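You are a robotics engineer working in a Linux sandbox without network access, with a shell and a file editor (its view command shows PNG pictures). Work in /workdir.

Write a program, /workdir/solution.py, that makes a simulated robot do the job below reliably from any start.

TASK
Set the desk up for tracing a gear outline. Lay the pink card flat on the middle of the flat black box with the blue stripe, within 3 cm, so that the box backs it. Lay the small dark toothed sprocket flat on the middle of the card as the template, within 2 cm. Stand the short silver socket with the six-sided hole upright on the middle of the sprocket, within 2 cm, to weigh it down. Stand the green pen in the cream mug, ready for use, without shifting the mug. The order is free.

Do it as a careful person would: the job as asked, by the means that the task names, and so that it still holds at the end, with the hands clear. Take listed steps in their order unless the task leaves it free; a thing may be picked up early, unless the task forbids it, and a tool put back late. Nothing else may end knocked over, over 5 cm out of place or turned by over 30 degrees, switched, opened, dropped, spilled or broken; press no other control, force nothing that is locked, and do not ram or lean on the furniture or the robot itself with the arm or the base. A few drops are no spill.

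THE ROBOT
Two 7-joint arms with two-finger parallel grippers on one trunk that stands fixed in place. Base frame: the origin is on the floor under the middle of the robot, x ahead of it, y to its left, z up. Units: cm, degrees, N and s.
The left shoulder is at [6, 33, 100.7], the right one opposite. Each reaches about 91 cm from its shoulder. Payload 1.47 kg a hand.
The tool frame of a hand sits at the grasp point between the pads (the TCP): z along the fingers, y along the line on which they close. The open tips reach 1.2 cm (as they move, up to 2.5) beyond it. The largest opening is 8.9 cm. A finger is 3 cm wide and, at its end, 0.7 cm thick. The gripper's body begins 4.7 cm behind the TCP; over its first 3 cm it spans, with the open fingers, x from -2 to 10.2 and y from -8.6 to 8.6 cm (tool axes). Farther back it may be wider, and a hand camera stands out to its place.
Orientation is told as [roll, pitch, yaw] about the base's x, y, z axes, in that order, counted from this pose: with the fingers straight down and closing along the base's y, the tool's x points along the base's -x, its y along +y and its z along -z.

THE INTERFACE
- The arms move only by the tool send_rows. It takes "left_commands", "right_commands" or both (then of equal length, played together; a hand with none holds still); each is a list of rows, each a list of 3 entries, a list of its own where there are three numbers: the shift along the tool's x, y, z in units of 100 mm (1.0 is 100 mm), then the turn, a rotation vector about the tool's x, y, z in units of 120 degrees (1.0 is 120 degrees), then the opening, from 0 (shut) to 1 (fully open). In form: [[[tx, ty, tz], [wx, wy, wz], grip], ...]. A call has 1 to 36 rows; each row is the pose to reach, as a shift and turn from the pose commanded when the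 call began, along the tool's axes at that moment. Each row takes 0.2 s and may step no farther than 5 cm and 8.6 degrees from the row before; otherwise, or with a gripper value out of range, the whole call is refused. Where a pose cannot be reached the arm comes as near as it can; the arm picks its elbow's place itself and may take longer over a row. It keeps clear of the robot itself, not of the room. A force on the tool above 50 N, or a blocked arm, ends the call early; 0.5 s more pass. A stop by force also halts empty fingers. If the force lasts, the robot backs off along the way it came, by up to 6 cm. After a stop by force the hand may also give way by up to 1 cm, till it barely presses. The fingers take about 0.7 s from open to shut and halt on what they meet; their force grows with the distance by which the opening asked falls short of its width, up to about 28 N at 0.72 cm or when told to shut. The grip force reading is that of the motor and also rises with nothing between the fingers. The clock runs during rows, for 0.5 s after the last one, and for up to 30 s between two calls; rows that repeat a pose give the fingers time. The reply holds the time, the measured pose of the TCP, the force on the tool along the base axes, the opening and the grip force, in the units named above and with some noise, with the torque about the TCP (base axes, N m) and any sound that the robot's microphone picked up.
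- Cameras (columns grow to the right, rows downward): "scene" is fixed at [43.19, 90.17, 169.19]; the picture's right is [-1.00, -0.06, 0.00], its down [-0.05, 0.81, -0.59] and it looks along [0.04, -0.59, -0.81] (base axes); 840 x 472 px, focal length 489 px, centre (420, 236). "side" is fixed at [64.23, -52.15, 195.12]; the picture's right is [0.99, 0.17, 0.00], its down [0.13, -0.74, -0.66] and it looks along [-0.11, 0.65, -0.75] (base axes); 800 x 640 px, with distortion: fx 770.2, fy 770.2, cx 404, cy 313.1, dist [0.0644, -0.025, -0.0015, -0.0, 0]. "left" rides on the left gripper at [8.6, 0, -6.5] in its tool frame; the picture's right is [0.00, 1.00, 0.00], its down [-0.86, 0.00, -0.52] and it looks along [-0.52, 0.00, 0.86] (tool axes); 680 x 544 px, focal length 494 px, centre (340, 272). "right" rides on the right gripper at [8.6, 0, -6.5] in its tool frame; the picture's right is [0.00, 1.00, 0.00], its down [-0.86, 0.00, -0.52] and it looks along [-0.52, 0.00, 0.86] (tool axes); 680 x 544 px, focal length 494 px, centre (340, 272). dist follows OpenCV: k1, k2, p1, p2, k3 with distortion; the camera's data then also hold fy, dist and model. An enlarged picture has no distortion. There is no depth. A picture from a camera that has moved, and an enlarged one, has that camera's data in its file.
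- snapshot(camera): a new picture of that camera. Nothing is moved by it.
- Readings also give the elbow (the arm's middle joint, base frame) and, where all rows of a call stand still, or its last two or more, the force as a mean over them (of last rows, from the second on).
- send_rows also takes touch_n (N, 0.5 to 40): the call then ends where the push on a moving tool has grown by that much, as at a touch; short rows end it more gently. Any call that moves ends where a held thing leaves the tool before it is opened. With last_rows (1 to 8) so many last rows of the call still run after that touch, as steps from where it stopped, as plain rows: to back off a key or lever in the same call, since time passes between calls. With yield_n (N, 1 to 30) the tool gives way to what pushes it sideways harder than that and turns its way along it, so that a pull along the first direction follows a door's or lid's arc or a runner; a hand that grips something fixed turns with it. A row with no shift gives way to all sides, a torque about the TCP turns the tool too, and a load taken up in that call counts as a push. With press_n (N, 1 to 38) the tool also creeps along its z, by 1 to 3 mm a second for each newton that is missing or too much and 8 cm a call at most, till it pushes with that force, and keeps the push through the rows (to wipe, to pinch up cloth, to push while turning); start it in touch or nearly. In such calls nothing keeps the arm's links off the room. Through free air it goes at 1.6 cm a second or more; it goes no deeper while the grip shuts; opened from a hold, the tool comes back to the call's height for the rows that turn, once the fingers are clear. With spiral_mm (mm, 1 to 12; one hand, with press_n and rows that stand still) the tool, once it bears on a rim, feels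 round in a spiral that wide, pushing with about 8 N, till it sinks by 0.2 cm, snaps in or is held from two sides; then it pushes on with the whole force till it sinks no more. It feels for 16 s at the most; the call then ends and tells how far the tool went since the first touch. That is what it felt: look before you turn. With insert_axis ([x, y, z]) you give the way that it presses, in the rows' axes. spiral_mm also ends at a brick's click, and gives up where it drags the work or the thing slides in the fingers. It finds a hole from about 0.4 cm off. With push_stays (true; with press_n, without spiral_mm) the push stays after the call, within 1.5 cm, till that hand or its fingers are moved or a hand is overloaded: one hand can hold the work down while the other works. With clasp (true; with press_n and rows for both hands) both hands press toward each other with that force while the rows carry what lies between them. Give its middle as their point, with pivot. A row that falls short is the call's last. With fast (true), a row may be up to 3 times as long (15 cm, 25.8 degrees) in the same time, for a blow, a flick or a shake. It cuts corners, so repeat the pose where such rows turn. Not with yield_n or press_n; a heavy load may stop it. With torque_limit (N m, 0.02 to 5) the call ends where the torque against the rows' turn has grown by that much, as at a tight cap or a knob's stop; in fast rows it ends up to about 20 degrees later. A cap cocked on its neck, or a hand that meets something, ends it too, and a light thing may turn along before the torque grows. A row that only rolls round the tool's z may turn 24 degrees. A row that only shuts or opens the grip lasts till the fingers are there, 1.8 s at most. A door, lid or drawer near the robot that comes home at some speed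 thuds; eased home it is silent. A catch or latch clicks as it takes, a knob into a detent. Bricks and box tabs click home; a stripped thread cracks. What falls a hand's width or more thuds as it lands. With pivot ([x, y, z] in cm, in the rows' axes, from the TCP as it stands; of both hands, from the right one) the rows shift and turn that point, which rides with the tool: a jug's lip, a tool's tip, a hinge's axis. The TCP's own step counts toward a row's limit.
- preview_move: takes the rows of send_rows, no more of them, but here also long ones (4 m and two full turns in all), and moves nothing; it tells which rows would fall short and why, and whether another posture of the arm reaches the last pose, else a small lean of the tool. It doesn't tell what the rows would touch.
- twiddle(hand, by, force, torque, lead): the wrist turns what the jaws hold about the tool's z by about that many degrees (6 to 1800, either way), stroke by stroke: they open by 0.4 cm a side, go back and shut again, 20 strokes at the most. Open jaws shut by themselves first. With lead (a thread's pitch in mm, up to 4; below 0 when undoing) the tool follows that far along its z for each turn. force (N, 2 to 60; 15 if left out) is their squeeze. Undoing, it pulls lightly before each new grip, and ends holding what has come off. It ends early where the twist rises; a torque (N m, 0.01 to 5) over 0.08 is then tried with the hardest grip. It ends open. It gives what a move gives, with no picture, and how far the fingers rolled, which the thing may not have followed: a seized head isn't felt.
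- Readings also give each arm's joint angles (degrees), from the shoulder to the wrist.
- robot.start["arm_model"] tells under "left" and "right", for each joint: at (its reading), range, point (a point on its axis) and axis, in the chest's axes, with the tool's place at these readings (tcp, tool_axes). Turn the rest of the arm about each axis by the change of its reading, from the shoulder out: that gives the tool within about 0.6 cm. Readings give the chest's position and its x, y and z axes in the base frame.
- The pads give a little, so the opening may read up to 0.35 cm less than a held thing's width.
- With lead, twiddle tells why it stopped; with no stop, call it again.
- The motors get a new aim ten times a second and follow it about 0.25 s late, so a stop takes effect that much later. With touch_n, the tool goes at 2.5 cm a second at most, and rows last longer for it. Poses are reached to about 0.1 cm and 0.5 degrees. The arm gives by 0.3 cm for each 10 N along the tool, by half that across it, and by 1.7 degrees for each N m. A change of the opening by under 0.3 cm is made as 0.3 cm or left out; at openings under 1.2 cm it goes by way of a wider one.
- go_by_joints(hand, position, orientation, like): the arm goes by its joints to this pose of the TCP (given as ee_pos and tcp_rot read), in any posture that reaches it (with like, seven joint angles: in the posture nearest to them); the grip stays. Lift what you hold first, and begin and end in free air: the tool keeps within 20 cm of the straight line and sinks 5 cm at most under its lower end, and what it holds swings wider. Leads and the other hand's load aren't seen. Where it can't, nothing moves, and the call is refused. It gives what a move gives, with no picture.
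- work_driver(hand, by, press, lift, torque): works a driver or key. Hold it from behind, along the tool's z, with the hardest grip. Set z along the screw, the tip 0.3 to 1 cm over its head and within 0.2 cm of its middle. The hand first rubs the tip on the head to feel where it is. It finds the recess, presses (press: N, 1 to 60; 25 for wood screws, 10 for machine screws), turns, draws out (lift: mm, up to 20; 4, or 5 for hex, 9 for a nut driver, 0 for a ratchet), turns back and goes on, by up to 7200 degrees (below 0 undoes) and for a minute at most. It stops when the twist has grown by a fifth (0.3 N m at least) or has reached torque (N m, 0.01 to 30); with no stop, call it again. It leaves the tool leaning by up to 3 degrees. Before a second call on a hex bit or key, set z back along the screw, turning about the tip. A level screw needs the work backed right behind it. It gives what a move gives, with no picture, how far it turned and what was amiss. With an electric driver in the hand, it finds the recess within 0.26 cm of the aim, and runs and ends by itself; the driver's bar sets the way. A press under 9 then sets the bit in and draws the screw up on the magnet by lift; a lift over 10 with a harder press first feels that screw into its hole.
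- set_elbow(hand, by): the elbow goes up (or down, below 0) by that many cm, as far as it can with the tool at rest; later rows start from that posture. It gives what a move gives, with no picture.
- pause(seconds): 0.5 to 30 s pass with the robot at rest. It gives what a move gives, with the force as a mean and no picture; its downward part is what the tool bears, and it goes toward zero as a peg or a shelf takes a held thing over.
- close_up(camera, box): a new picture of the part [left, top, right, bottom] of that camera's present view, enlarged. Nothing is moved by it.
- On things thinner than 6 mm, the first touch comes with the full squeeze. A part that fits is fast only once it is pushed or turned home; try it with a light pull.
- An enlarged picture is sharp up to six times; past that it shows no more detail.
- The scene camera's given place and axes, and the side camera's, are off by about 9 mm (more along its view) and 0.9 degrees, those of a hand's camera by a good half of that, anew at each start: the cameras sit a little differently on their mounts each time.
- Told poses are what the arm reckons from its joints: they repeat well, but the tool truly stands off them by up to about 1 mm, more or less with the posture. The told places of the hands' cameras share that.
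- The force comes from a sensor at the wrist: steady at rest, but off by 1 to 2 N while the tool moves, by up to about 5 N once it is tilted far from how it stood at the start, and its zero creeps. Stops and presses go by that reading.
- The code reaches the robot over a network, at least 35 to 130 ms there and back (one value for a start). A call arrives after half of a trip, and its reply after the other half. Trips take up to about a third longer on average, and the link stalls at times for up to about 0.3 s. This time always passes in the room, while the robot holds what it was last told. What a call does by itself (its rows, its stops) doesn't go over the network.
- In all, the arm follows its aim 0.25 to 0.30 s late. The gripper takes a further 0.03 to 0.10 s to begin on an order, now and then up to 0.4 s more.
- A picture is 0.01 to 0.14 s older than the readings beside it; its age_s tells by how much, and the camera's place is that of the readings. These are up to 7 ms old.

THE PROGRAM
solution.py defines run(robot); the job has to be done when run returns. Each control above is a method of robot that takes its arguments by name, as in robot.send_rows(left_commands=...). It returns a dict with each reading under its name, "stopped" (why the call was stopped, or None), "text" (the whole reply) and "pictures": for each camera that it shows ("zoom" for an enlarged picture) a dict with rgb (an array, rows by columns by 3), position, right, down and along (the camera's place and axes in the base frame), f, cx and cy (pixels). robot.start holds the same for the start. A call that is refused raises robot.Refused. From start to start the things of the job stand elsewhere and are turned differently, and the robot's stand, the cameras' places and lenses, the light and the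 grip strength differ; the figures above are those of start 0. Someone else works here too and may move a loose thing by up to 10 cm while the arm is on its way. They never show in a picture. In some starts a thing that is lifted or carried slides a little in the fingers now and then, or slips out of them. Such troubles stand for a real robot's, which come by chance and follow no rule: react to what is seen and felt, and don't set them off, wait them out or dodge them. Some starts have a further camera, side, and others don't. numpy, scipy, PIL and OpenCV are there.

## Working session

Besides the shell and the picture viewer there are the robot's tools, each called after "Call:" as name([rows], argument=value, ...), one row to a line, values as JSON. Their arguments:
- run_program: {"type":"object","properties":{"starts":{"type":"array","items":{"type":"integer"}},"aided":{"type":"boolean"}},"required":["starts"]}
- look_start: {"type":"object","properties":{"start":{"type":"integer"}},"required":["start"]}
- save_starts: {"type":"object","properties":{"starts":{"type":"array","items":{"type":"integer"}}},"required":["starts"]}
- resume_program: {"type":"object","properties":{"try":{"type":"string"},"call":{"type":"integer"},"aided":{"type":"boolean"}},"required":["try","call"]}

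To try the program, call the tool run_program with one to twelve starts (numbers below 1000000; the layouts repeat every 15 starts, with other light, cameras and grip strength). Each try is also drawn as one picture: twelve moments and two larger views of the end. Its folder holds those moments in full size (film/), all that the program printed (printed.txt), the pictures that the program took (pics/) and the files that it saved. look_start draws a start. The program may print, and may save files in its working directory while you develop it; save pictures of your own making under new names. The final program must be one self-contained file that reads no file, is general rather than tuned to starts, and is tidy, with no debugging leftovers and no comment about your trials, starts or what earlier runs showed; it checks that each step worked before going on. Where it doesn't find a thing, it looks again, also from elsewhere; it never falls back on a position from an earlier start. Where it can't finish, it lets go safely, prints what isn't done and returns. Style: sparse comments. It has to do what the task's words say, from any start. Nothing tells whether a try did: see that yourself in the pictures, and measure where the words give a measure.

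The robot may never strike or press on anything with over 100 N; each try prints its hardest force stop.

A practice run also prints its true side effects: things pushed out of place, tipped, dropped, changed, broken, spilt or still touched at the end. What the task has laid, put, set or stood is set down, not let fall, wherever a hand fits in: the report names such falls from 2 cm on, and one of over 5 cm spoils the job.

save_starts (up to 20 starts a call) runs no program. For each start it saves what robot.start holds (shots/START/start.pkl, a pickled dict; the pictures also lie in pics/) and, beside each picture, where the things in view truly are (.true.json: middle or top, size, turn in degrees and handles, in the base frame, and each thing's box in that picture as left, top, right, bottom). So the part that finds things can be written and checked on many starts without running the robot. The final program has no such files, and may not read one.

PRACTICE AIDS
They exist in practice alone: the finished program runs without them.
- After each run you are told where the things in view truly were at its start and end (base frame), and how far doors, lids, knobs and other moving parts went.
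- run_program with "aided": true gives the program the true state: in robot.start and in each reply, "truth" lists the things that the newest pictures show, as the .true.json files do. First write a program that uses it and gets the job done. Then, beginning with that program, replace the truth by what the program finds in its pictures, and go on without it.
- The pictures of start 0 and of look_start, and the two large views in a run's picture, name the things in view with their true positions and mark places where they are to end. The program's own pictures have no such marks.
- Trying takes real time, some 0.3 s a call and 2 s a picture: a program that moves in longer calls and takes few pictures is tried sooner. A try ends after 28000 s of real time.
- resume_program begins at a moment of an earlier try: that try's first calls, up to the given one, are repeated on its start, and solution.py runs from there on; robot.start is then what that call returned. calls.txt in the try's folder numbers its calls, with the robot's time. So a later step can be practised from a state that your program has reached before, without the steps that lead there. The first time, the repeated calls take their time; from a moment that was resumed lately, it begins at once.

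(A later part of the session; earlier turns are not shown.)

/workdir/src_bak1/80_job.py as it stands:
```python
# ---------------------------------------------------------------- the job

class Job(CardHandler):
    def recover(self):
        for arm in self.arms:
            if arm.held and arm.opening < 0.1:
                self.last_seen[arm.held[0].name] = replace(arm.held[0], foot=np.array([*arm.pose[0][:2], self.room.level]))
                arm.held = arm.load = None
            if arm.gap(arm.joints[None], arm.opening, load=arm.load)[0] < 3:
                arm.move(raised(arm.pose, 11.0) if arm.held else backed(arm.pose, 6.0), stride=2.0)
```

```bash
cd /workdir && cat src/50_look.py src/55_slide.py
```

```text
# ---------------------------------------------------------------- looking

# For the left hand, mirrored for the right: the camera's place, the heading and the slant of its view.
FIRST_VIEWS = (((40, 6, 128), 145, 0), ((58, 12, 138), 170, -8), ((56, 42, 138), 195, -8), ((41, 52, 130), 200, 0))


def view_pose(eye, heading, slant):
    tool = aim(heading, slant - CAMERA_SLANT)
    return np.asarray(eye, float) - tool @ CAMERA_MOUNT, tool


class Lookout:
    """Keeps the room's model up to date with the hand cameras."""

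    def __init__(self, robot):
        self.robot, self.room = robot, Room()
        readings = dict(robot.start)
        self.arms = left, right = [Arm(robot, side, readings, self.room) for side in ("left", "right")]
        left.other, right.other = right, left
        self.things = self.room.things
        self.last_seen = {}
        self.fallen = set()
        self.calibration = None
        self.desk_tones = {}
        self.overview = [self.photograph(arm, robot.start) for arm in self.arms if arm.side in robot.start["pictures"]]

    def best(self, approaches, arms=None):
        """The arm and the approach that cost least, or None."""
        found = [(arm, ranked[0]) for arm in arms or self.arms for ranked in [arm.rank(approaches)] if ranked]
        return min(found, key=lambda pair: pair[1].cost + 2 * pair[0].parked, default=None)

    def photograph(self, arm, reply=None):
        data = (reply or self.robot.snapshot(camera=arm.side))["pictures"][arm.side]
        picture = Picture(data, arm.side, arm.pose, arm.opening, self.desk_tones.get(arm.side), arm.load)
        self.desk_tones[arm.side] = picture.desk_tone
        if self.calibration:
            picture.set_mount(self.calibration.mount(arm.side))
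            picture.mask_hand(0.25)
        return picture

    def survey(self, shift):
        """Look the desk over with both hands, from places moved by the shift, and feel its height."""
        pictures = list(self.overview)
        for arm in self.arms[::-1]:
            for eye, heading, slant in FIRST_VIEWS:
                pose = view_pose((eye + shift) * [1, arm.sign, 1], heading * arm.sign, slant)
                for approach in arm.rank([Approach([pose], arm.opening)])[:1]:
                    arm.go(approach)
                    pictures.append(self.photograph(arm))
        calibration = Calibration(pictures)
        self._model(pictures, calibration.level)
        calibration.pin_level(self._feel_desk())
        self._model(pictures, calibration.level)
        self.calibration = calibration

    def _model(self, pictures, level):
        self.room.level, self.room.heights = level, None
        for picture in pictures:
            picture.mask_hand(0.25)
        measure_desk(self.room, pictures)
        self.things.clear()
        for name in ("box", "mug", "card", "pen", "sprocket", "socket"):
            found = [thing for picture in pictures for thing in [detect(picture, self.room, name)] if thing]
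            if found:
                self.note(max(found, key=lambda thing: thing.score))
        map_clutter(self.room, pictures)

    def free_spots(self, near, skip=(), room_needed=7.0):
        """Places on the bare desk, those near the given one and with room around them first."""
        room = self.room
        grid = np.meshgrid(np.arange(room.front + 8, room.back - 8, 2.0), np.arange(*room.ends, 2.0), room.level)
        spots = np.stack(grid, -1).reshape(-1, 3)
        free = room.distance(spots + Z * 0.5, ("desk", *skip))
        cost = norm(spots[:, :2] - near[:2]) - 3 * np.minimum(free, 11.0)
        return [spots[i] for i in np.argsort(cost) if free[i] > room_needed]

    def _feel_desk(self):
        for spot in self.free_spots(np.array([45.0, 15.0]), room_needed=4.5)[:200:10]:
            downs = [(spot + Z * tip_reach(3.6), aim(heading)) for heading in range(0, 360, 30)]
            found = self.best([Approach([raised(down, 7), raised(down, 1.5), down], 3.6, ("", "desk")) for down in downs])
            if found:
                arm, approach = found
                arm.go(approach)
                arm.move(raised(approach.poses[-1], 2.5), opening=3.6)
                touched = arm.feel(raised(approach.poses[-1], -2.5), stride=0.25)
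                level = arm.pose[0][2] - tip_reach(3.6)
                arm.move(approach.poses[0])
                if touched:
                    return level
        raise Setback("the desk's top was not felt")

    def note(self, thing):
        self.things[thing.name] = self.last_seen[thing.name] = thing
        return thing

    def sight(self, picture, name, least_seen=0.6):
        thing = picture and detect(picture, self.room, name, least_seen, self.last_seen.get(name))
        return thing and self.note(thing)

    def watch(self, arm, name, least_seen=0.5):
        """The thing as the hand's camera shows it once it lies still; None, and forgotten, if it is not in view."""
        before = self.things.get(name)
        for _ in range(5):
            seen = self.sight(self.photograph(arm), name, least_seen)
            if not seen and not before or seen and before and apart(seen.foot, before.foot) < 0.5:
                break
            before = seen
            self.robot.pause(seconds=0.6)
        if not seen:
            self.things.pop(name, None)
        return seen

    def view(self, point, distance=30.0):
        """A picture of the point from about that far, taken as nearly from above as an arm manages."""
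        busy = [arm for arm in self.arms if arm.held]
        load = busy[0].load if busy else None
        for slants in ((0, -12, 12), (-25, 25, -38, -50)):
            views = []
            for slant, heading in itertools.product(slants, range(0, 360, 30)):
                eye = point - distance * aim(heading, slant)[:, 2]
                views.append(Approach([view_pose(eye, heading, slant)], FULL_OPENING, (), load, abs(slant) / 15))
            found = self.best(views, busy)
            if found:
                arm, approach = found
                arm.go(approach)
                if not busy:
                    arm.set_opening(FULL_OPENING)
                return self.photograph(arm)
        return None

    def search(self, name):
        """Look for a thing where it was last seen, then all over the desk."""
        room = self.room
        self.things.pop(name, None)
        places = [np.array([x, y, room.level]) for x in (room.front + 14, room.back - 16)
                  for y in np.arange(room.ends[0] + 14, room.ends[1], 24.0)]
        last = self.last_seen[name].foot if name in self.last_seen else np.array([room.front + 25, 15, room.level])
        for place in [last] + sorted(places, key=lambda place: apart(place, last)):
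            picture = self.view(place, 36.0)
            if self.sight(picture, name):
                map_clutter(room, [picture])
                return self.things[name]
        raise Setback(f"the {name} was not found")

    def find(self, name):
        return self.things.get(name) or self.search(name)


# ---------------------------------------------------------------- sliding

HOVER = 10.0
FLAT_OPENING = 3.6
SLIDING_PRESS = 7.0


def tips_on(point, heading, lean, opening):
    """The tool pose whose fingertips come down on the point's level, with the point between their lowest parts."""
    tool, side = aim(heading, lean), 1.0 if lean >= 0 else -1.0
    corner = point - side * along(heading) * np.interp(abs(lean), [0, 12, 45], [1.5, 0.6, 0.0])
    return corner - tool @ [1.5 * side, 0, tip_reach(opening)], tool


def moved_with(pose, before, after):
    """The tool pose that keeps its place on a thing that went from before to after."""
    spin = turn(Z, after.yaw - before.yaw)
    return after.foot + spin @ (pose[0] - before.foot), spin @ pose[1]


def stage(thing, goal, longest):
    """The level step from the thing towards the goal, that long at the most."""
    return (goal - thing.foot) * [1, 1, 0] * min(1.0, longest / max(apart(thing.foot, goal), 0.1))


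class Slider(Lookout):
    """Moves low things by pressing on them with both fingertips."""

    def __init__(self, robot):
        super().__init__(robot)
        self.snags = []

    def beneath(self, point):
        return ("desk", *(name for name in STACK if name in self.things and self.things[name].covers(point)))

    def slide_route(self, thing, goal):
        """Places for the thing's middle on a clear way to the goal, or None."""
        def clear(a, b, margin):
            steps = np.linspace(a, b, 2 + int(apart(a, b)))[:, None] - start + thing.outline() + Z * 0.3
            gaps = self.room.distance(steps, ("desk", thing.name)).min(1)
            return gaps.min() > min(margin, gaps[0 if a is start else -1] - 0.1)

        start = thing.foot
        if clear(start, goal, 1.2):
            return [goal]
        corners = [np.array([x, y, goal[2]]) for x in np.arange(goal[0] + 2, start[0] + 8, 3.0)
                   for y in np.arange(min(goal[1], start[1]) - 18, max(goal[1], start[1]) + 18, 3.0)]
        corners.sort(key=lambda corner: apart(start, corner) + apart(corner, goal))
        return next(([corner, goal] for corner in corners
                     if apart(start, corner) > 3 and clear(start, corner, 1.2) and clear(corner, goal, 2.2)), None)

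    def slides(self, thing, goal, inset=0.0):
        """Ways to press on the thing, that far beyond its middle, and draw it one stage towards the goal."""
        touches, approaches = (thing.name, *self.beneath(thing.foot)), []
        course = along(bearing(goal - thing.foot))
        snagged = sum(max(0.0, course @ tried) ** 2 for place, tried in self.snags if apart(place, thing.foot) < 3)
        spins, leans = ((90, 270), (0,)) if thing.name == "pen" else (range(0, 360, 15), (0, -15, -30))
        for spin, lean in itertools.product(spins, leans):
            steps = np.outer(np.linspace(0, 1, 6), stage(thing, goal, 13.0 if lean else 24.0))
            poses = [tips_on(thing.top + inset * X + step, thing.yaw + spin, lean, FLAT_OPENING) for step in steps]
            askew = 0.0 if thing.name in ROUND else abs(wrap(spin + 90, 180))
            approaches.append(Approach([backed(poses[0], HOVER), *poses, backed(poses[-1], HOVER)], FLAT_OPENING,
                                       touches, cost=askew / 30 + abs(lean) / 4 + 15 * snagged))
        return approaches

    def slide(self, arm, approach, thing):
        name = thing.name
        arm.go(approach)
        arm.set_opening(FLAT_OPENING)
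        seen = self.watch(arm, name)
        if not seen or apart(seen.foot, thing.foot) > 1.0:
            raise Setback(f"the {name} is no longer where it was")
        first, last = moved_with(approach.poses[1], thing, replace(seen, yaw=thing.yaw)), approach.poses[-2]
        arm.move(raised(first, 0.8))
        if not arm.feel(raised(first, -0.6), stride=0.2):
            raise Setback(f"the {name} was not felt")
        rows = [(*arm.commanded, arm.grip)] * 4 + arm.rows([raised(last, arm.commanded[0][2] - last[0][2])], 0.8)
        stopped = arm.play(rows + rows[-1:] * 2, press_n=SLIDING_PRESS)
        meant = (arm.pose[0] - first[0]) * [1, 1, 0]
        after = self.leave(arm, replace(seen, foot=seen.foot + meant))
        if after and apart(after.foot, seen.foot) < 0.5 * norm(meant) - 0.5:
            self.snags.append((after.foot, along(bearing(meant))))
        if stopped:
            raise Setback(f"the {name}'s slide was stopped: {stopped}")

    def leave(self, arm, thing):
        """Lift the fingers off a thing that should now lie so; returns how it does lie."""
        self.fallen.discard(thing.name)
        self.note(thing)
        lifted = raised(arm.commanded, 1.0)
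        arm.play(arm.rows([lifted], 0.5))
        arm.move(backed(lifted, HOVER - 1))
        return self.watch(arm, thing.name)
```

```bash
cd /workdir && cat src/60_work.py
```

```text
# ---------------------------------------------------------------- picking and placing

# Width between the pads, opening on the way in, and height of the fingertips above the thing's foot.
GRIPS = {"pen": (1.1, 3.6, 0.06), "sprocket": (7.2, FULL_OPENING, 0.06), "socket": (4.2, 7.1, 0.7)}
LEANS = {"pen": (0, 10, 20), "sprocket": (0, -8, 8, -15, 15, -22), "socket": (0, -10, 10, -20, 20, -30, -40, -50)}
PEN_GRIP = 4.6


class Handler(Slider):
    """Takes things from above and sets them down."""

    def reach(self, arm, approaches):
        """Go to the beginning of the best of the approaches; returns its poses."""
        for approach in arm.rank(approaches):
            arm.go(approach)
            return approach.poses
        raise Setback(f"the {arm.side} arm has no way to set its load down")

    def bring(self, arm, name, approaches_to):
        """Bring the load before the named thing; returns the poses that lead on to it as it now stands."""
        for _ in range(4):
            target = self.find(name)
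            poses = self.reach(arm, approaches_to(target))
            seen = self.watch(arm, name, 0.4)
            if seen and apart(seen.foot, target.foot) < 1.5:
                return [(tcp + seen.foot - target.foot, tool) for tcp, tool in poses]
        raise Setback(f"the {name} could not be kept in view")

    def grasps(self, thing, lean):
        width, opening, clearance = GRIPS[thing.name]
        if thing.name == "pen":
            holds = [(thing.place(-PEN_GRIP * X), thing.yaw)]
        elif thing.name == "sprocket":
            # Two teeth face each other squarely when a tooth or a notch points along the heading.
            holds = [(thing.foot + along(heading) * 0.44 * (-1) ** k * (lean != 0), heading)
                     for k in range(26) for heading in [thing.yaw + k * 180 / 13]]
        else:
            holds = [(thing.foot, heading) for heading in np.arange(0, 360, 15.0)]
        poses = [tips_on(point + Z * clearance, heading, lean, width) for point, heading in holds]
        return [Approach([backed(pose, HOVER), backed(pose, 4.0), pose], opening,
                         (thing.name, *self.beneath(thing.foot)), cost=abs(lean) / 8) for pose in poses]

    def settings(self, thing, grip, foot):
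        """Ways to set a thing, held in this pose, down as it stood before."""
        load, touches = held_spheres(thing, grip), (thing.name, *self.beneath(foot))
        poses = [moved_with(grip, thing, replace(thing, foot=foot, yaw=yaw)) for yaw in np.arange(0, 360, 15.0)]
        return [Approach([backed(pose, 14.0), backed(pose, 7.0), raised(pose, 1.0), pose], GRIPS[thing.name][1],
                         touches, load) for pose in poses]

    def insertions(self, pen, grip, mug):
        """Ways to lower the pen, held in this pose, tip first into the mug."""
        load, tip = held_spheres(pen, grip), pen.place([pen.size[0] / 2, 0, 0.5])

        def pose(tip_at, heading, slant):
            spin = turn(Z, heading + 180) @ turn(Y, 90 - slant) @ turn(Z, -pen.yaw)
            return tip_at + spin @ (grip[0] - tip), spin @ grip[1]

        approaches = []
        for heading, slant in itertools.product(range(0, 360, 15), (0, 12)):
            inside = pose(mug.foot + Z * 0.7, heading, slant)
            # Pitched down on the way, so that the fingers do not hide the mug.
            aside = pose(mug.top + Z * 3.5 - along(heading) * 17.0, heading, 44 - angle_between(grip[1], aim(pen.yaw)))
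            approaches.append(Approach([aside, raised(inside, mug.size[2] + 2.0), raised(inside, 5.0), inside],
                                       GRIPS["pen"][1], ("pen", "mug", "desk"), load, (12 - slant) / 12))
        return approaches

    def plan_grasp(self, thing, sequel):
        """The arm and grasp from which one of the sequel's approaches can best follow, or None."""
        plans = []
        for lean in LEANS[thing.name]:
            if plans and min(plan[0] for plan in plans) < abs(lean) / 8 + 9:
                break
            for arm in self.arms:
                for grasp in arm.rank(self.grasps(thing, lean))[:1]:
                    for after in arm.rank(sequel(grasp.poses[-1]), grasp.joints)[:1]:
                        plans.append((grasp.cost + after.cost, arm, grasp))
        return min(plans, key=lambda plan: plan[0])[1:] if plans else None

    def close_on(self, arm, approach, thing):
        """Grip the thing, following it if it lies a little differently; returns how it lies and the tool's pose."""
        name, (width, opening, clearance) = thing.name, GRIPS[thing.name]
        arm.go(approach)
        arm.set_opening(opening)
        pose = approach.poses[2]
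        for distance in (HOVER, 4.0):
            arm.move(backed(pose, distance))
            seen = self.watch(arm, name)
            if not seen:
                raise Setback(f"the {name} is no longer where it was")
            turned = wrap(seen.yaw - thing.yaw, SEARCH[name][3]) * (name != "socket")
            if apart(seen.foot, thing.foot) > 1.5 or abs(turned) > 15:
                raise Setback(f"the {name} has moved")
            seen = replace(seen, yaw=thing.yaw + turned)
            pose, thing = moved_with(pose, thing, seen), seen
        if name == "socket":
            arm.move(backed(pose, 3.6))
            if arm.feel(pose, 4.0, 0.5):
                raise Setback("the fingers met something on the way to the socket")
        else:
            # The fingertips advance as they shut: feel the surface, then rise by that much.
            rise = clearance + (tip_reach(width) - tip_reach(opening)) * -pose[1][2, 2]
            arm.move(raised(pose, thing.size[2] + 0.4 - rise), stride=1.5)
            if arm.feel(raised(pose, -rise - 0.6), stride=0.2):
                felt = arm.pose[0][2] + rise - pose[0][2]
                if felt > 0.4:
                    raise Setback(f"the fingers came down on the {name}")
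                pose, thing = raised(pose, felt), replace(thing, foot=thing.foot + Z * felt)
            arm.move(pose)
        arm.shut()
        if abs(arm.opening - width + 0.1) > 0.5:
            arm.set_opening(opening)
            raise Setback(f"the fingers did not close on the {name}")
        return thing, pose

    def grasp(self, arm, approach, thing):
        thing, pose = self.close_on(arm, approach, thing)
        del self.things[thing.name]
        self.fallen.discard(thing.name)
        arm.take(thing, pose)
        arm.move(raised(pose, 1.0), stride=0.5)
        arm.move(backed(raised(pose, 1.0), 6.0), stride=2.0)

    def set_down(self, arm, poses):
        thing, grip = arm.held
        hover, half_way, above, pose = poses
        arm.move(half_way, raised(pose, 4.0), stride=2.0)
        if not (arm.feel(above) or arm.feel(raised(pose, -0.8), stride=0.15)):
            raise Setback(f"nothing took the {thing.name}'s weight")
        if arm.pose[0][2] > pose[0][2] + 2.0:
            raise Setback(f"the {thing.name} met something on its way down")
        spin = pose[1] @ grip[1].T
        self.note(replace(thing, foot=pose[0] + spin @ (thing.foot - grip[0]), yaw=thing.yaw + bearing(spin[:, 0])))
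        arm.release(GRIPS[thing.name][1])
        arm.move(above, half_way, hover, stride=2.0)
        self.watch(arm, thing.name)

    def set_aside(self, thing):
        """Move a thing to a free place that both hands reach."""
        middle = np.array([self.room.front + 20, 0.0])
        for foot in self.free_spots(middle, (thing.name,), thing.size[0] / 2 + 3.5)[:90:6]:
            plan = apart(foot, thing.foot) > 6 and self.plan_grasp(thing, lambda grip: self.settings(thing, grip, foot))
            if plan:
                self.grasp(*plan, thing)
                return self.set_down(plan[0], self.reach(plan[0], self.settings(*plan[0].held, foot)))
        if thing.name != "pen":
            raise Setback(f"the {thing.name} is out of reach")
        self.draw_out(thing)

    def draw_out(self, pen):
        """Slide the pen along itself to where the fingers have room on both sides."""
        for distance in (4, -4, 7, -7, 11, -11, 15, -15, 20, -20, 24, -24):
            there = replace(pen, foot=pen.place(distance * X))
            on_desk = there.outline()[:, 0].min() > self.room.front and len(self.slide_route(pen, there.foot) or ()) == 1
            roomy = [replace(grasp, opening=grasp.opening + 2) for grasp in self.grasps(there, 0)]
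            found = on_desk and self.best(roomy) and self.best(self.slides(pen, there.foot))
            if found:
                return self.slide(*found, pen)
        raise Setback("the pen is out of reach")

    def stack(self, name, onto):
        below, thing = self.find(onto), self.find(name)
        plan = self.plan_grasp(thing, lambda grip: self.settings(thing, grip, below.top))
        if not plan:
            return self.set_aside(thing)
        arm = plan[0]
        self.grasp(*plan, thing)
        self.set_down(arm, self.bring(arm, onto, lambda below: self.settings(*arm.held, below.top)))

    def stand_pen(self):
        pen, mug = self.find("pen"), self.find("mug")
        plan = self.plan_grasp(pen, lambda grip: self.insertions(pen, grip, mug))
        if not plan:
            return self.set_aside(pen)
        arm = plan[0]
        self.grasp(*plan, pen)
        aside, above, _, inside = self.bring(arm, "mug", lambda mug: self.insertions(*arm.held, mug))
        arm.move(above, stride=2.0)
        if arm.feel(raised(inside, 1.5), 2.5, 0.5):
            raise Setback("the pen met something on its way into the mug")
        arm.feel(raised(inside, -1.2), 1.5, 0.15)
        arm.release(3.0)
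        self.room.pen_in_mug = True
        self.last_seen["pen"] = replace(pen, foot=self.things["mug"].foot)
        arm.move(raised(inside, 6.0), stride=1.0)
        arm.move(above, aside)
        self.check_pen(self.photograph(arm))

    def check_pen(self, picture):
        mug = self.sight(picture, "mug", 0.4)
        self.room.pen_in_mug = bool(mug) and green_within_rim(picture, mug) > 0.3
```

```bash
cd /workdir && cat src/70_flat.py src/80_job.py
```

```text
# ---------------------------------------------------------------- flat things

# How far inside the desk's edge a flat thing's middle stays while the rest overhangs.
LEDGE = 1.1
# How far beyond its middle it is pressed, so that the fingers stay over the desk.
INSET = {"card": 1.6, "sprocket": 0.8}


class FlatHandler(Handler):
    """Brings a flat thing over the desk's front edge, takes it there by its faces and lays it down."""

    def shifts(self, sprocket, goal, leans=(0,)):
        """Ways to take the sprocket by its rim and bring it one stage towards the goal."""
        steps = np.outer(np.linspace(0.1, 1, 10), stage(sprocket, goal, 40.0))
        grasps = [grasp for lean in leans for grasp in self.grasps(sprocket, lean)]
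        for grasp in grasps:
            tcp, tool = grasp.poses[-1]
            grasp.poses += [(tcp + step, tool) for step in steps] + [backed((tcp + steps[-1], tool), HOVER)]
        return grasps

    def shift(self, arm, approach, sprocket):
        """The hold on the rim is shallow, so the sprocket only just clears the surface and its joins."""
        seen, grip = self.close_on(arm, approach, sprocket)
        goal = sprocket.foot + approach.poses[-2][0] - approach.poses[2][0]
        end = grip[0] + stage(seen, goal, 50.0), grip[1]
        stopped = arm.play(arm.rows([raised(grip, 0.5)], 0.25)) or arm.play(arm.rows([raised(end, 0.5)], 1.3))
        if not stopped:
            arm.play(arm.rows([raised(end, -0.5)], 0.15), touch_n=2.5)
        arm.release(FULL_OPENING, 3)
        self.leave(arm, replace(seen, foot=seen.foot + (arm.pose[0] - grip[0]) * [1, 1, 0]))
        if stopped:
            raise Setback(f"the sprocket's shift was stopped: {stopped}")

    def edge_pinches(self, thing):
        """Ways to take the thing by its faces where it overhangs the desk's front edge, and lift it in over the desk."""
        ray = thing.middle - np.outer(np.arange(0, 8, 0.05), X)
        rim = ray[thing.covers(ray)][-1]
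        approaches = []
        for heading, roll in itertools.product(range(-60, 61, 10), (90, -90)):
            depth = min(self.room.front - 0.55 - 1.5 * abs(np.sin(np.radians(heading))), rim[0] + 1.8)
            tool = aim(heading, 90, roll)
            pose = np.array([depth, rim[1], rim[2] + 0.1]) - tool[:, 2] * tip_reach(0), tool
            lift = [(pose[0] + X * inward + Z * up, tool) for inward, up in ((0, 3), (2.5, 5), (4, 8))]
            approaches.append(Approach([backed(pose, 6.0), pose, *lift], FLAT_OPENING, (thing.name,),
                                       held_spheres(thing, pose), abs(heading) / 12))
        return approaches

    def layings(self, thing, grip, foot, yaw):
        """Ways to bring the thing, held in this pose, down at the foot with its far edge first."""
        load, touches, approaches = held_spheres(thing, grip), (thing.name, *self.beneath(foot)), []
        for spin, share, pitch in itertools.product(np.arange(0, 360, 15.0), (0.0, 0.5), (26, 32, 38)):
            laid = replace(thing, foot=foot, yaw=yaw + spin)
            tcp, tool = moved_with(grip, thing, laid)
            heading, inward = bearing(tool[:, 2]), bearing(foot - tcp - tool[:, 2] * tip_reach(0))
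            skew = share * wrap(inward - heading)
            downhill = along(heading + skew)
            tilt = np.degrees(np.arcsin(np.sin(np.radians(pitch)) / np.cos(np.radians(skew))))
            rim = laid.outline()
            hinge, tip = rim[(rim @ downhill).argmax()], turn(np.cross(Z, downhill), tilt)
            # The far edge creeps on a little as the thing is let down.
            pose = hinge + tip @ (tcp - hinge) - 0.8 * along(inward), tip @ tool
            steep = turn(np.cross(Z, along(heading)), 50) @ tool
            askew = 0.0 if thing.name in ROUND else np.interp(abs(wrap(spin, 180)), [0, 30, 55, 90], [0, 2.5, 7, 4])
            cost = askew + (tip @ (foot - hinge))[2] + abs(pitch - 32) / 6
            approaches.append(Approach([(foot - 17 * steep[:, 2], steep), raised(pose, 3.5), pose], FLAT_OPENING,
                                       touches, load, cost))
        return approaches

    def lay_down(self, arm, poses):
        """Rest the load's far edge, then let its near edge down on the lower finger and draw that away."""
        thing = arm.held[0]
        hover, above, pose = poses
        arm.move(above, stride=2.0)
        if not arm.feel(raised(pose, 0.8), 1.5):
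            arm.feel(raised(pose, -0.8), 1.5, 0.15)
        if arm.pose[0][2] > pose[0][2] + 2.5:
            raise Setback(f"the {thing.name} met something on its way down")
        tcp, tool = arm.commanded

        def room_below(opening):
            spheres = carried(np.vstack([finger_spheres(opening), hand_spheres(opening)]), tcp[None], tool[None])
            return self.room.gap(spheres, (thing.name,))[0]

        opening = next((wide for wide in np.arange(FULL_OPENING, 2.0, -0.3) if room_below(wide) > 0.3), 2.0)
        arm.release(opening, 12)
        self.last_seen[thing.name] = replace(thing, foot=hover[0] + 17 * hover[1][:, 2])
        low = tcp - Z * np.clip(room_below(opening) - 0.4, 0.0, 2.0)
        back = along(bearing(tool[:, 2])) * 3.5
        arm.move((low, tool), (low - back, tool), stride=0.5)
        arm.move(backed((low - back, tool), 3.0), hover)
        self.watch(arm, thing.name)

    def plan_pinch(self, thing, below):
        plans = []
        for arm in self.arms:
            for pinch in arm.rank(self.edge_pinches(thing))[:2]:
                for laying in arm.rank(self.layings(thing, pinch.poses[1], below.top, below.yaw), pinch.joints)[:1]:
                    plans.append((pinch.cost + laying.cost, arm, pinch))
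        return min(plans, key=lambda plan: plan[0], default=None)

    def bring_to_edge(self, thing, below):
        plans = []
        for aside in (0, 6, -6, 12, -12, 18, -18, 24, -24, 32, -32, 40, -40):
            if plans and min(plan[0] for plan in plans) < abs(aside) / 3 + 24:
                break
            goal = np.array([self.room.front + LEDGE, thing.foot[1] + aside, thing.foot[2]])
            route = self.slide_route(thing, goal)
            pinch = route and self.plan_pinch(replace(thing, foot=goal), below)
            if not pinch:
                continue
            # A long move ends short of the edge; a short slide does the rest.
            far = apart(thing.foot, goal) > 9 or abs(aside) > 0
            route[-1] = goal + 2.0 * X * far
            found = far and thing.name == "sprocket" and self.best(self.shifts(thing, route[0]))
            action = self.shift if found else self.slide
            found = found or self.best(self.slides(thing, route[0], INSET[thing.name]))
            if found:
                plans.append((pinch[0] + found[1].cost + abs(aside) / 3 + 3 * len(route), action, *found))
        if not plans:
            raise Setback(f"there is no way to bring the {thing.name} to the desk's edge")
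        _, action, arm, approach = min(plans, key=lambda plan: plan[0])
        action(arm, approach, thing)

    def nudge(self, thing, goal):
        found = thing.name == "sprocket" and self.best(self.shifts(thing, goal, LEANS["sprocket"]))
        if found:
            return self.shift(*found, thing)
        found = self.best(self.slides(thing, goal))
        if not found:
            raise Setback(f"the {thing.name} is out of reach")
        self.slide(*found, thing)

    def lay(self, name, onto):
        below, thing = self.find(onto), self.find(name)
        if self.things["box"].covers(thing.foot):
            return self.nudge(thing, below.top)
        plan = thing.foot[0] < self.room.front + LEDGE + 0.5 and self.plan_pinch(thing, below)
        if not plan:
            return self.bring_to_edge(thing, below)
        _, arm, pinch = plan
        _, grip, *lift = pinch.poses
        arm.set_opening(FLAT_OPENING)
        arm.go(pinch)
        if arm.feel(grip, 4.0, 0.5):
            raise Setback(f"the fingers met something on the way to the {name}")
        arm.shut()
        del self.things[name]
        if not 0.1 < arm.opening < thing.size[2] + 0.3:
            arm.set_opening(FLAT_OPENING)
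            raise Setback(f"the fingers did not close on the {name}")
        arm.take(thing, grip)
        arm.move(*lift, stride=1.5)
        self.lay_down(arm, self.bring(arm, onto, lambda below: self.layings(thing, grip, below.top, below.yaw)))


# ---------------------------------------------------------------- the job

# How far each middle may lie from the one below it.
TOLERANCE = {"card": 3.0, "sprocket": 2.0, "socket": 2.0}
BELOW = dict(zip(STACK[1:], STACK))
WORDING = {
    "survey": "the desk could not be surveyed",
    "pen": "the pen does not stand in the mug",
    "card": "the card does not lie on the middle of the box",
    "sprocket": "the sprocket does not lie on the middle of the card",
    "socket": "the socket does not stand on the middle of the sprocket",
    "check": "the result could not be checked",
}
MOST_TURNS, MOST_SETBACKS = 24, 8


class Job(FlatHandler):
    def __init__(self, robot):
        super().__init__(robot)
        self.checked = False

    def in_place(self, name):
        thing, below = self.things.get(name), self.things.get(BELOW[name])
        if not thing or not below or name in self.fallen:
            return False
        # What already carries something is disturbed only if it has to be.
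        laden = any(thing.covers(self.things[other].foot) for other in STACK[STACK.index(name) + 1:]
                    if other in self.things)
        return apart(thing.foot, below.foot) < TOLERANCE[name] * (0.92 if laden else 0.75)

    def undone(self):
        if not self.calibration:
            return list(WORDING)[:-1]
        stack = list(itertools.dropwhile(self.in_place, BELOW))
        return ["pen"] * (not self.room.pen_in_mug) + stack or ["check"] * (not self.checked)

    def hindrance(self, name):
        """The topmost thing that lies on the named one or where it is to go."""
        thing, below = self.things[name], self.things[BELOW[name]]
        places = thing, replace(thing, foot=below.top, yaw=below.yaw)
        others = [self.things[other] for other in ("pen", *STACK[:STACK.index(name):-1]) if other in self.things]
        return next((other for other in others
                     if any(place.covers(np.vstack([other.outline(), other.foot]), 0.3).any() for place in places)), None)

    def advance(self, step, tries):
        """Do the next piece of work towards the step."""
        self.checked = False
        if step == "survey":
            return self.survey(np.array([-2.0, 3.0, 1.0]) * (tries % 3))
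        if step == "check":
            return self.check()
        if step == "pen":
            if "pen" not in self.things:
                self.check_pen(self.view(self.find("mug").top))
            return self.room.pen_in_mug or self.stand_pen()
        for name in STACK[:STACK.index(step) + 1]:
            if name not in self.things:
                return self.search(name)
        hindrance = self.hindrance(step)
        if hindrance:
            return self.set_aside(hindrance)
        return (self.stack if step == "socket" else self.lay)(step, BELOW[step])

    def check(self):
        self.check_pen(self.view(self.find("mug").top))
        picture = self.view(self.things["box"].top, 36.0)
        for name in STACK:
            if not self.sight(picture, name):
                del self.things[name]
        self.checked = True

    def recover(self):
        """After a setback: empty hands, in free air."""
        for arm in self.arms:
            if arm.held and not arm.held_width:
                self.note_slip(arm)
            arm.withdraw()
            if arm.held:
                self.put_down(arm)

    def note_slip(self, arm):
        thing, grip = arm.held
        arm.shut()
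        if arm.opening > 0.12:
            return arm.take(thing, grip)
        tcp, tool = arm.pose
        spot = tcp + tool @ grip[1].T @ (thing.foot - grip[0])
        self.last_seen[thing.name] = replace(thing, foot=np.array([*spot[:2], self.room.level]))
        self.fallen.add(thing.name)
        arm.release(1.5, 2)

    def put_down(self, arm):
        """Put what the hand holds on a free place nearby."""
        thing, grip = arm.held
        pinched = abs(grip[1][2, 2]) < 0.3
        for foot in self.free_spots(arm.pose[0], room_needed=thing.size[0] / 2 + 2.5)[:150:6]:
            ways = self.layings(thing, grip, foot, 90.0) if pinched else self.settings(thing, grip, foot)
            for approach in arm.rank(ways)[:1]:
                arm.go(approach)
                return (self.lay_down if pinched else self.set_down)(arm, approach.poses)
        raise Setback(f"there is no place to put the {thing.name} down")

    def let_go(self, arm):
        """The last resort: lower the load where it is, until it rests on something."""
        arm.held_width = 0.0
        arm.feel(raised(arm.pose, self.room.level - arm.pose[0][2]))
        arm.release(min(FULL_OPENING, arm.opening + 2.5))
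        arm.move(backed(arm.pose, 8.0), stride=1.5)

    def attempt(self, action, *arguments):
        try:
            action(*arguments)
        except Setback as setback:
            print(f"Setback: {setback}")
            return False
        return True

    def settle(self):
        if not any(self.attempt(self.recover) for _ in range(3)):
            for arm in self.arms:
                if arm.held:
                    self.attempt(self.let_go, arm)

    def work(self):
        turns, setbacks = Counter(), Counter()
        while True:
            undone = self.undone()
            ready = [step for step in undone if BELOW.get(step) not in undone and (self.calibration or step == "survey")
                     and turns[step] < MOST_TURNS and setbacks[step] < MOST_SETBACKS]
            if not ready:
                break
            step = min(ready, key=lambda step: setbacks[step] // 3)
            if not self.attempt(self.advance, step, turns[step]):
                setbacks[step] += 1
                self.settle()
            turns[step] += 1
        for arm in sorted(self.arms, key=lambda arm: arm.parked):
            self.attempt(arm.park)
        return undone


def run(robot):
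    undone = Job(robot).work()
    print("Not done: " + "; ".join(WORDING[step] for step in undone) + "." if undone else "The desk is set up.")
```

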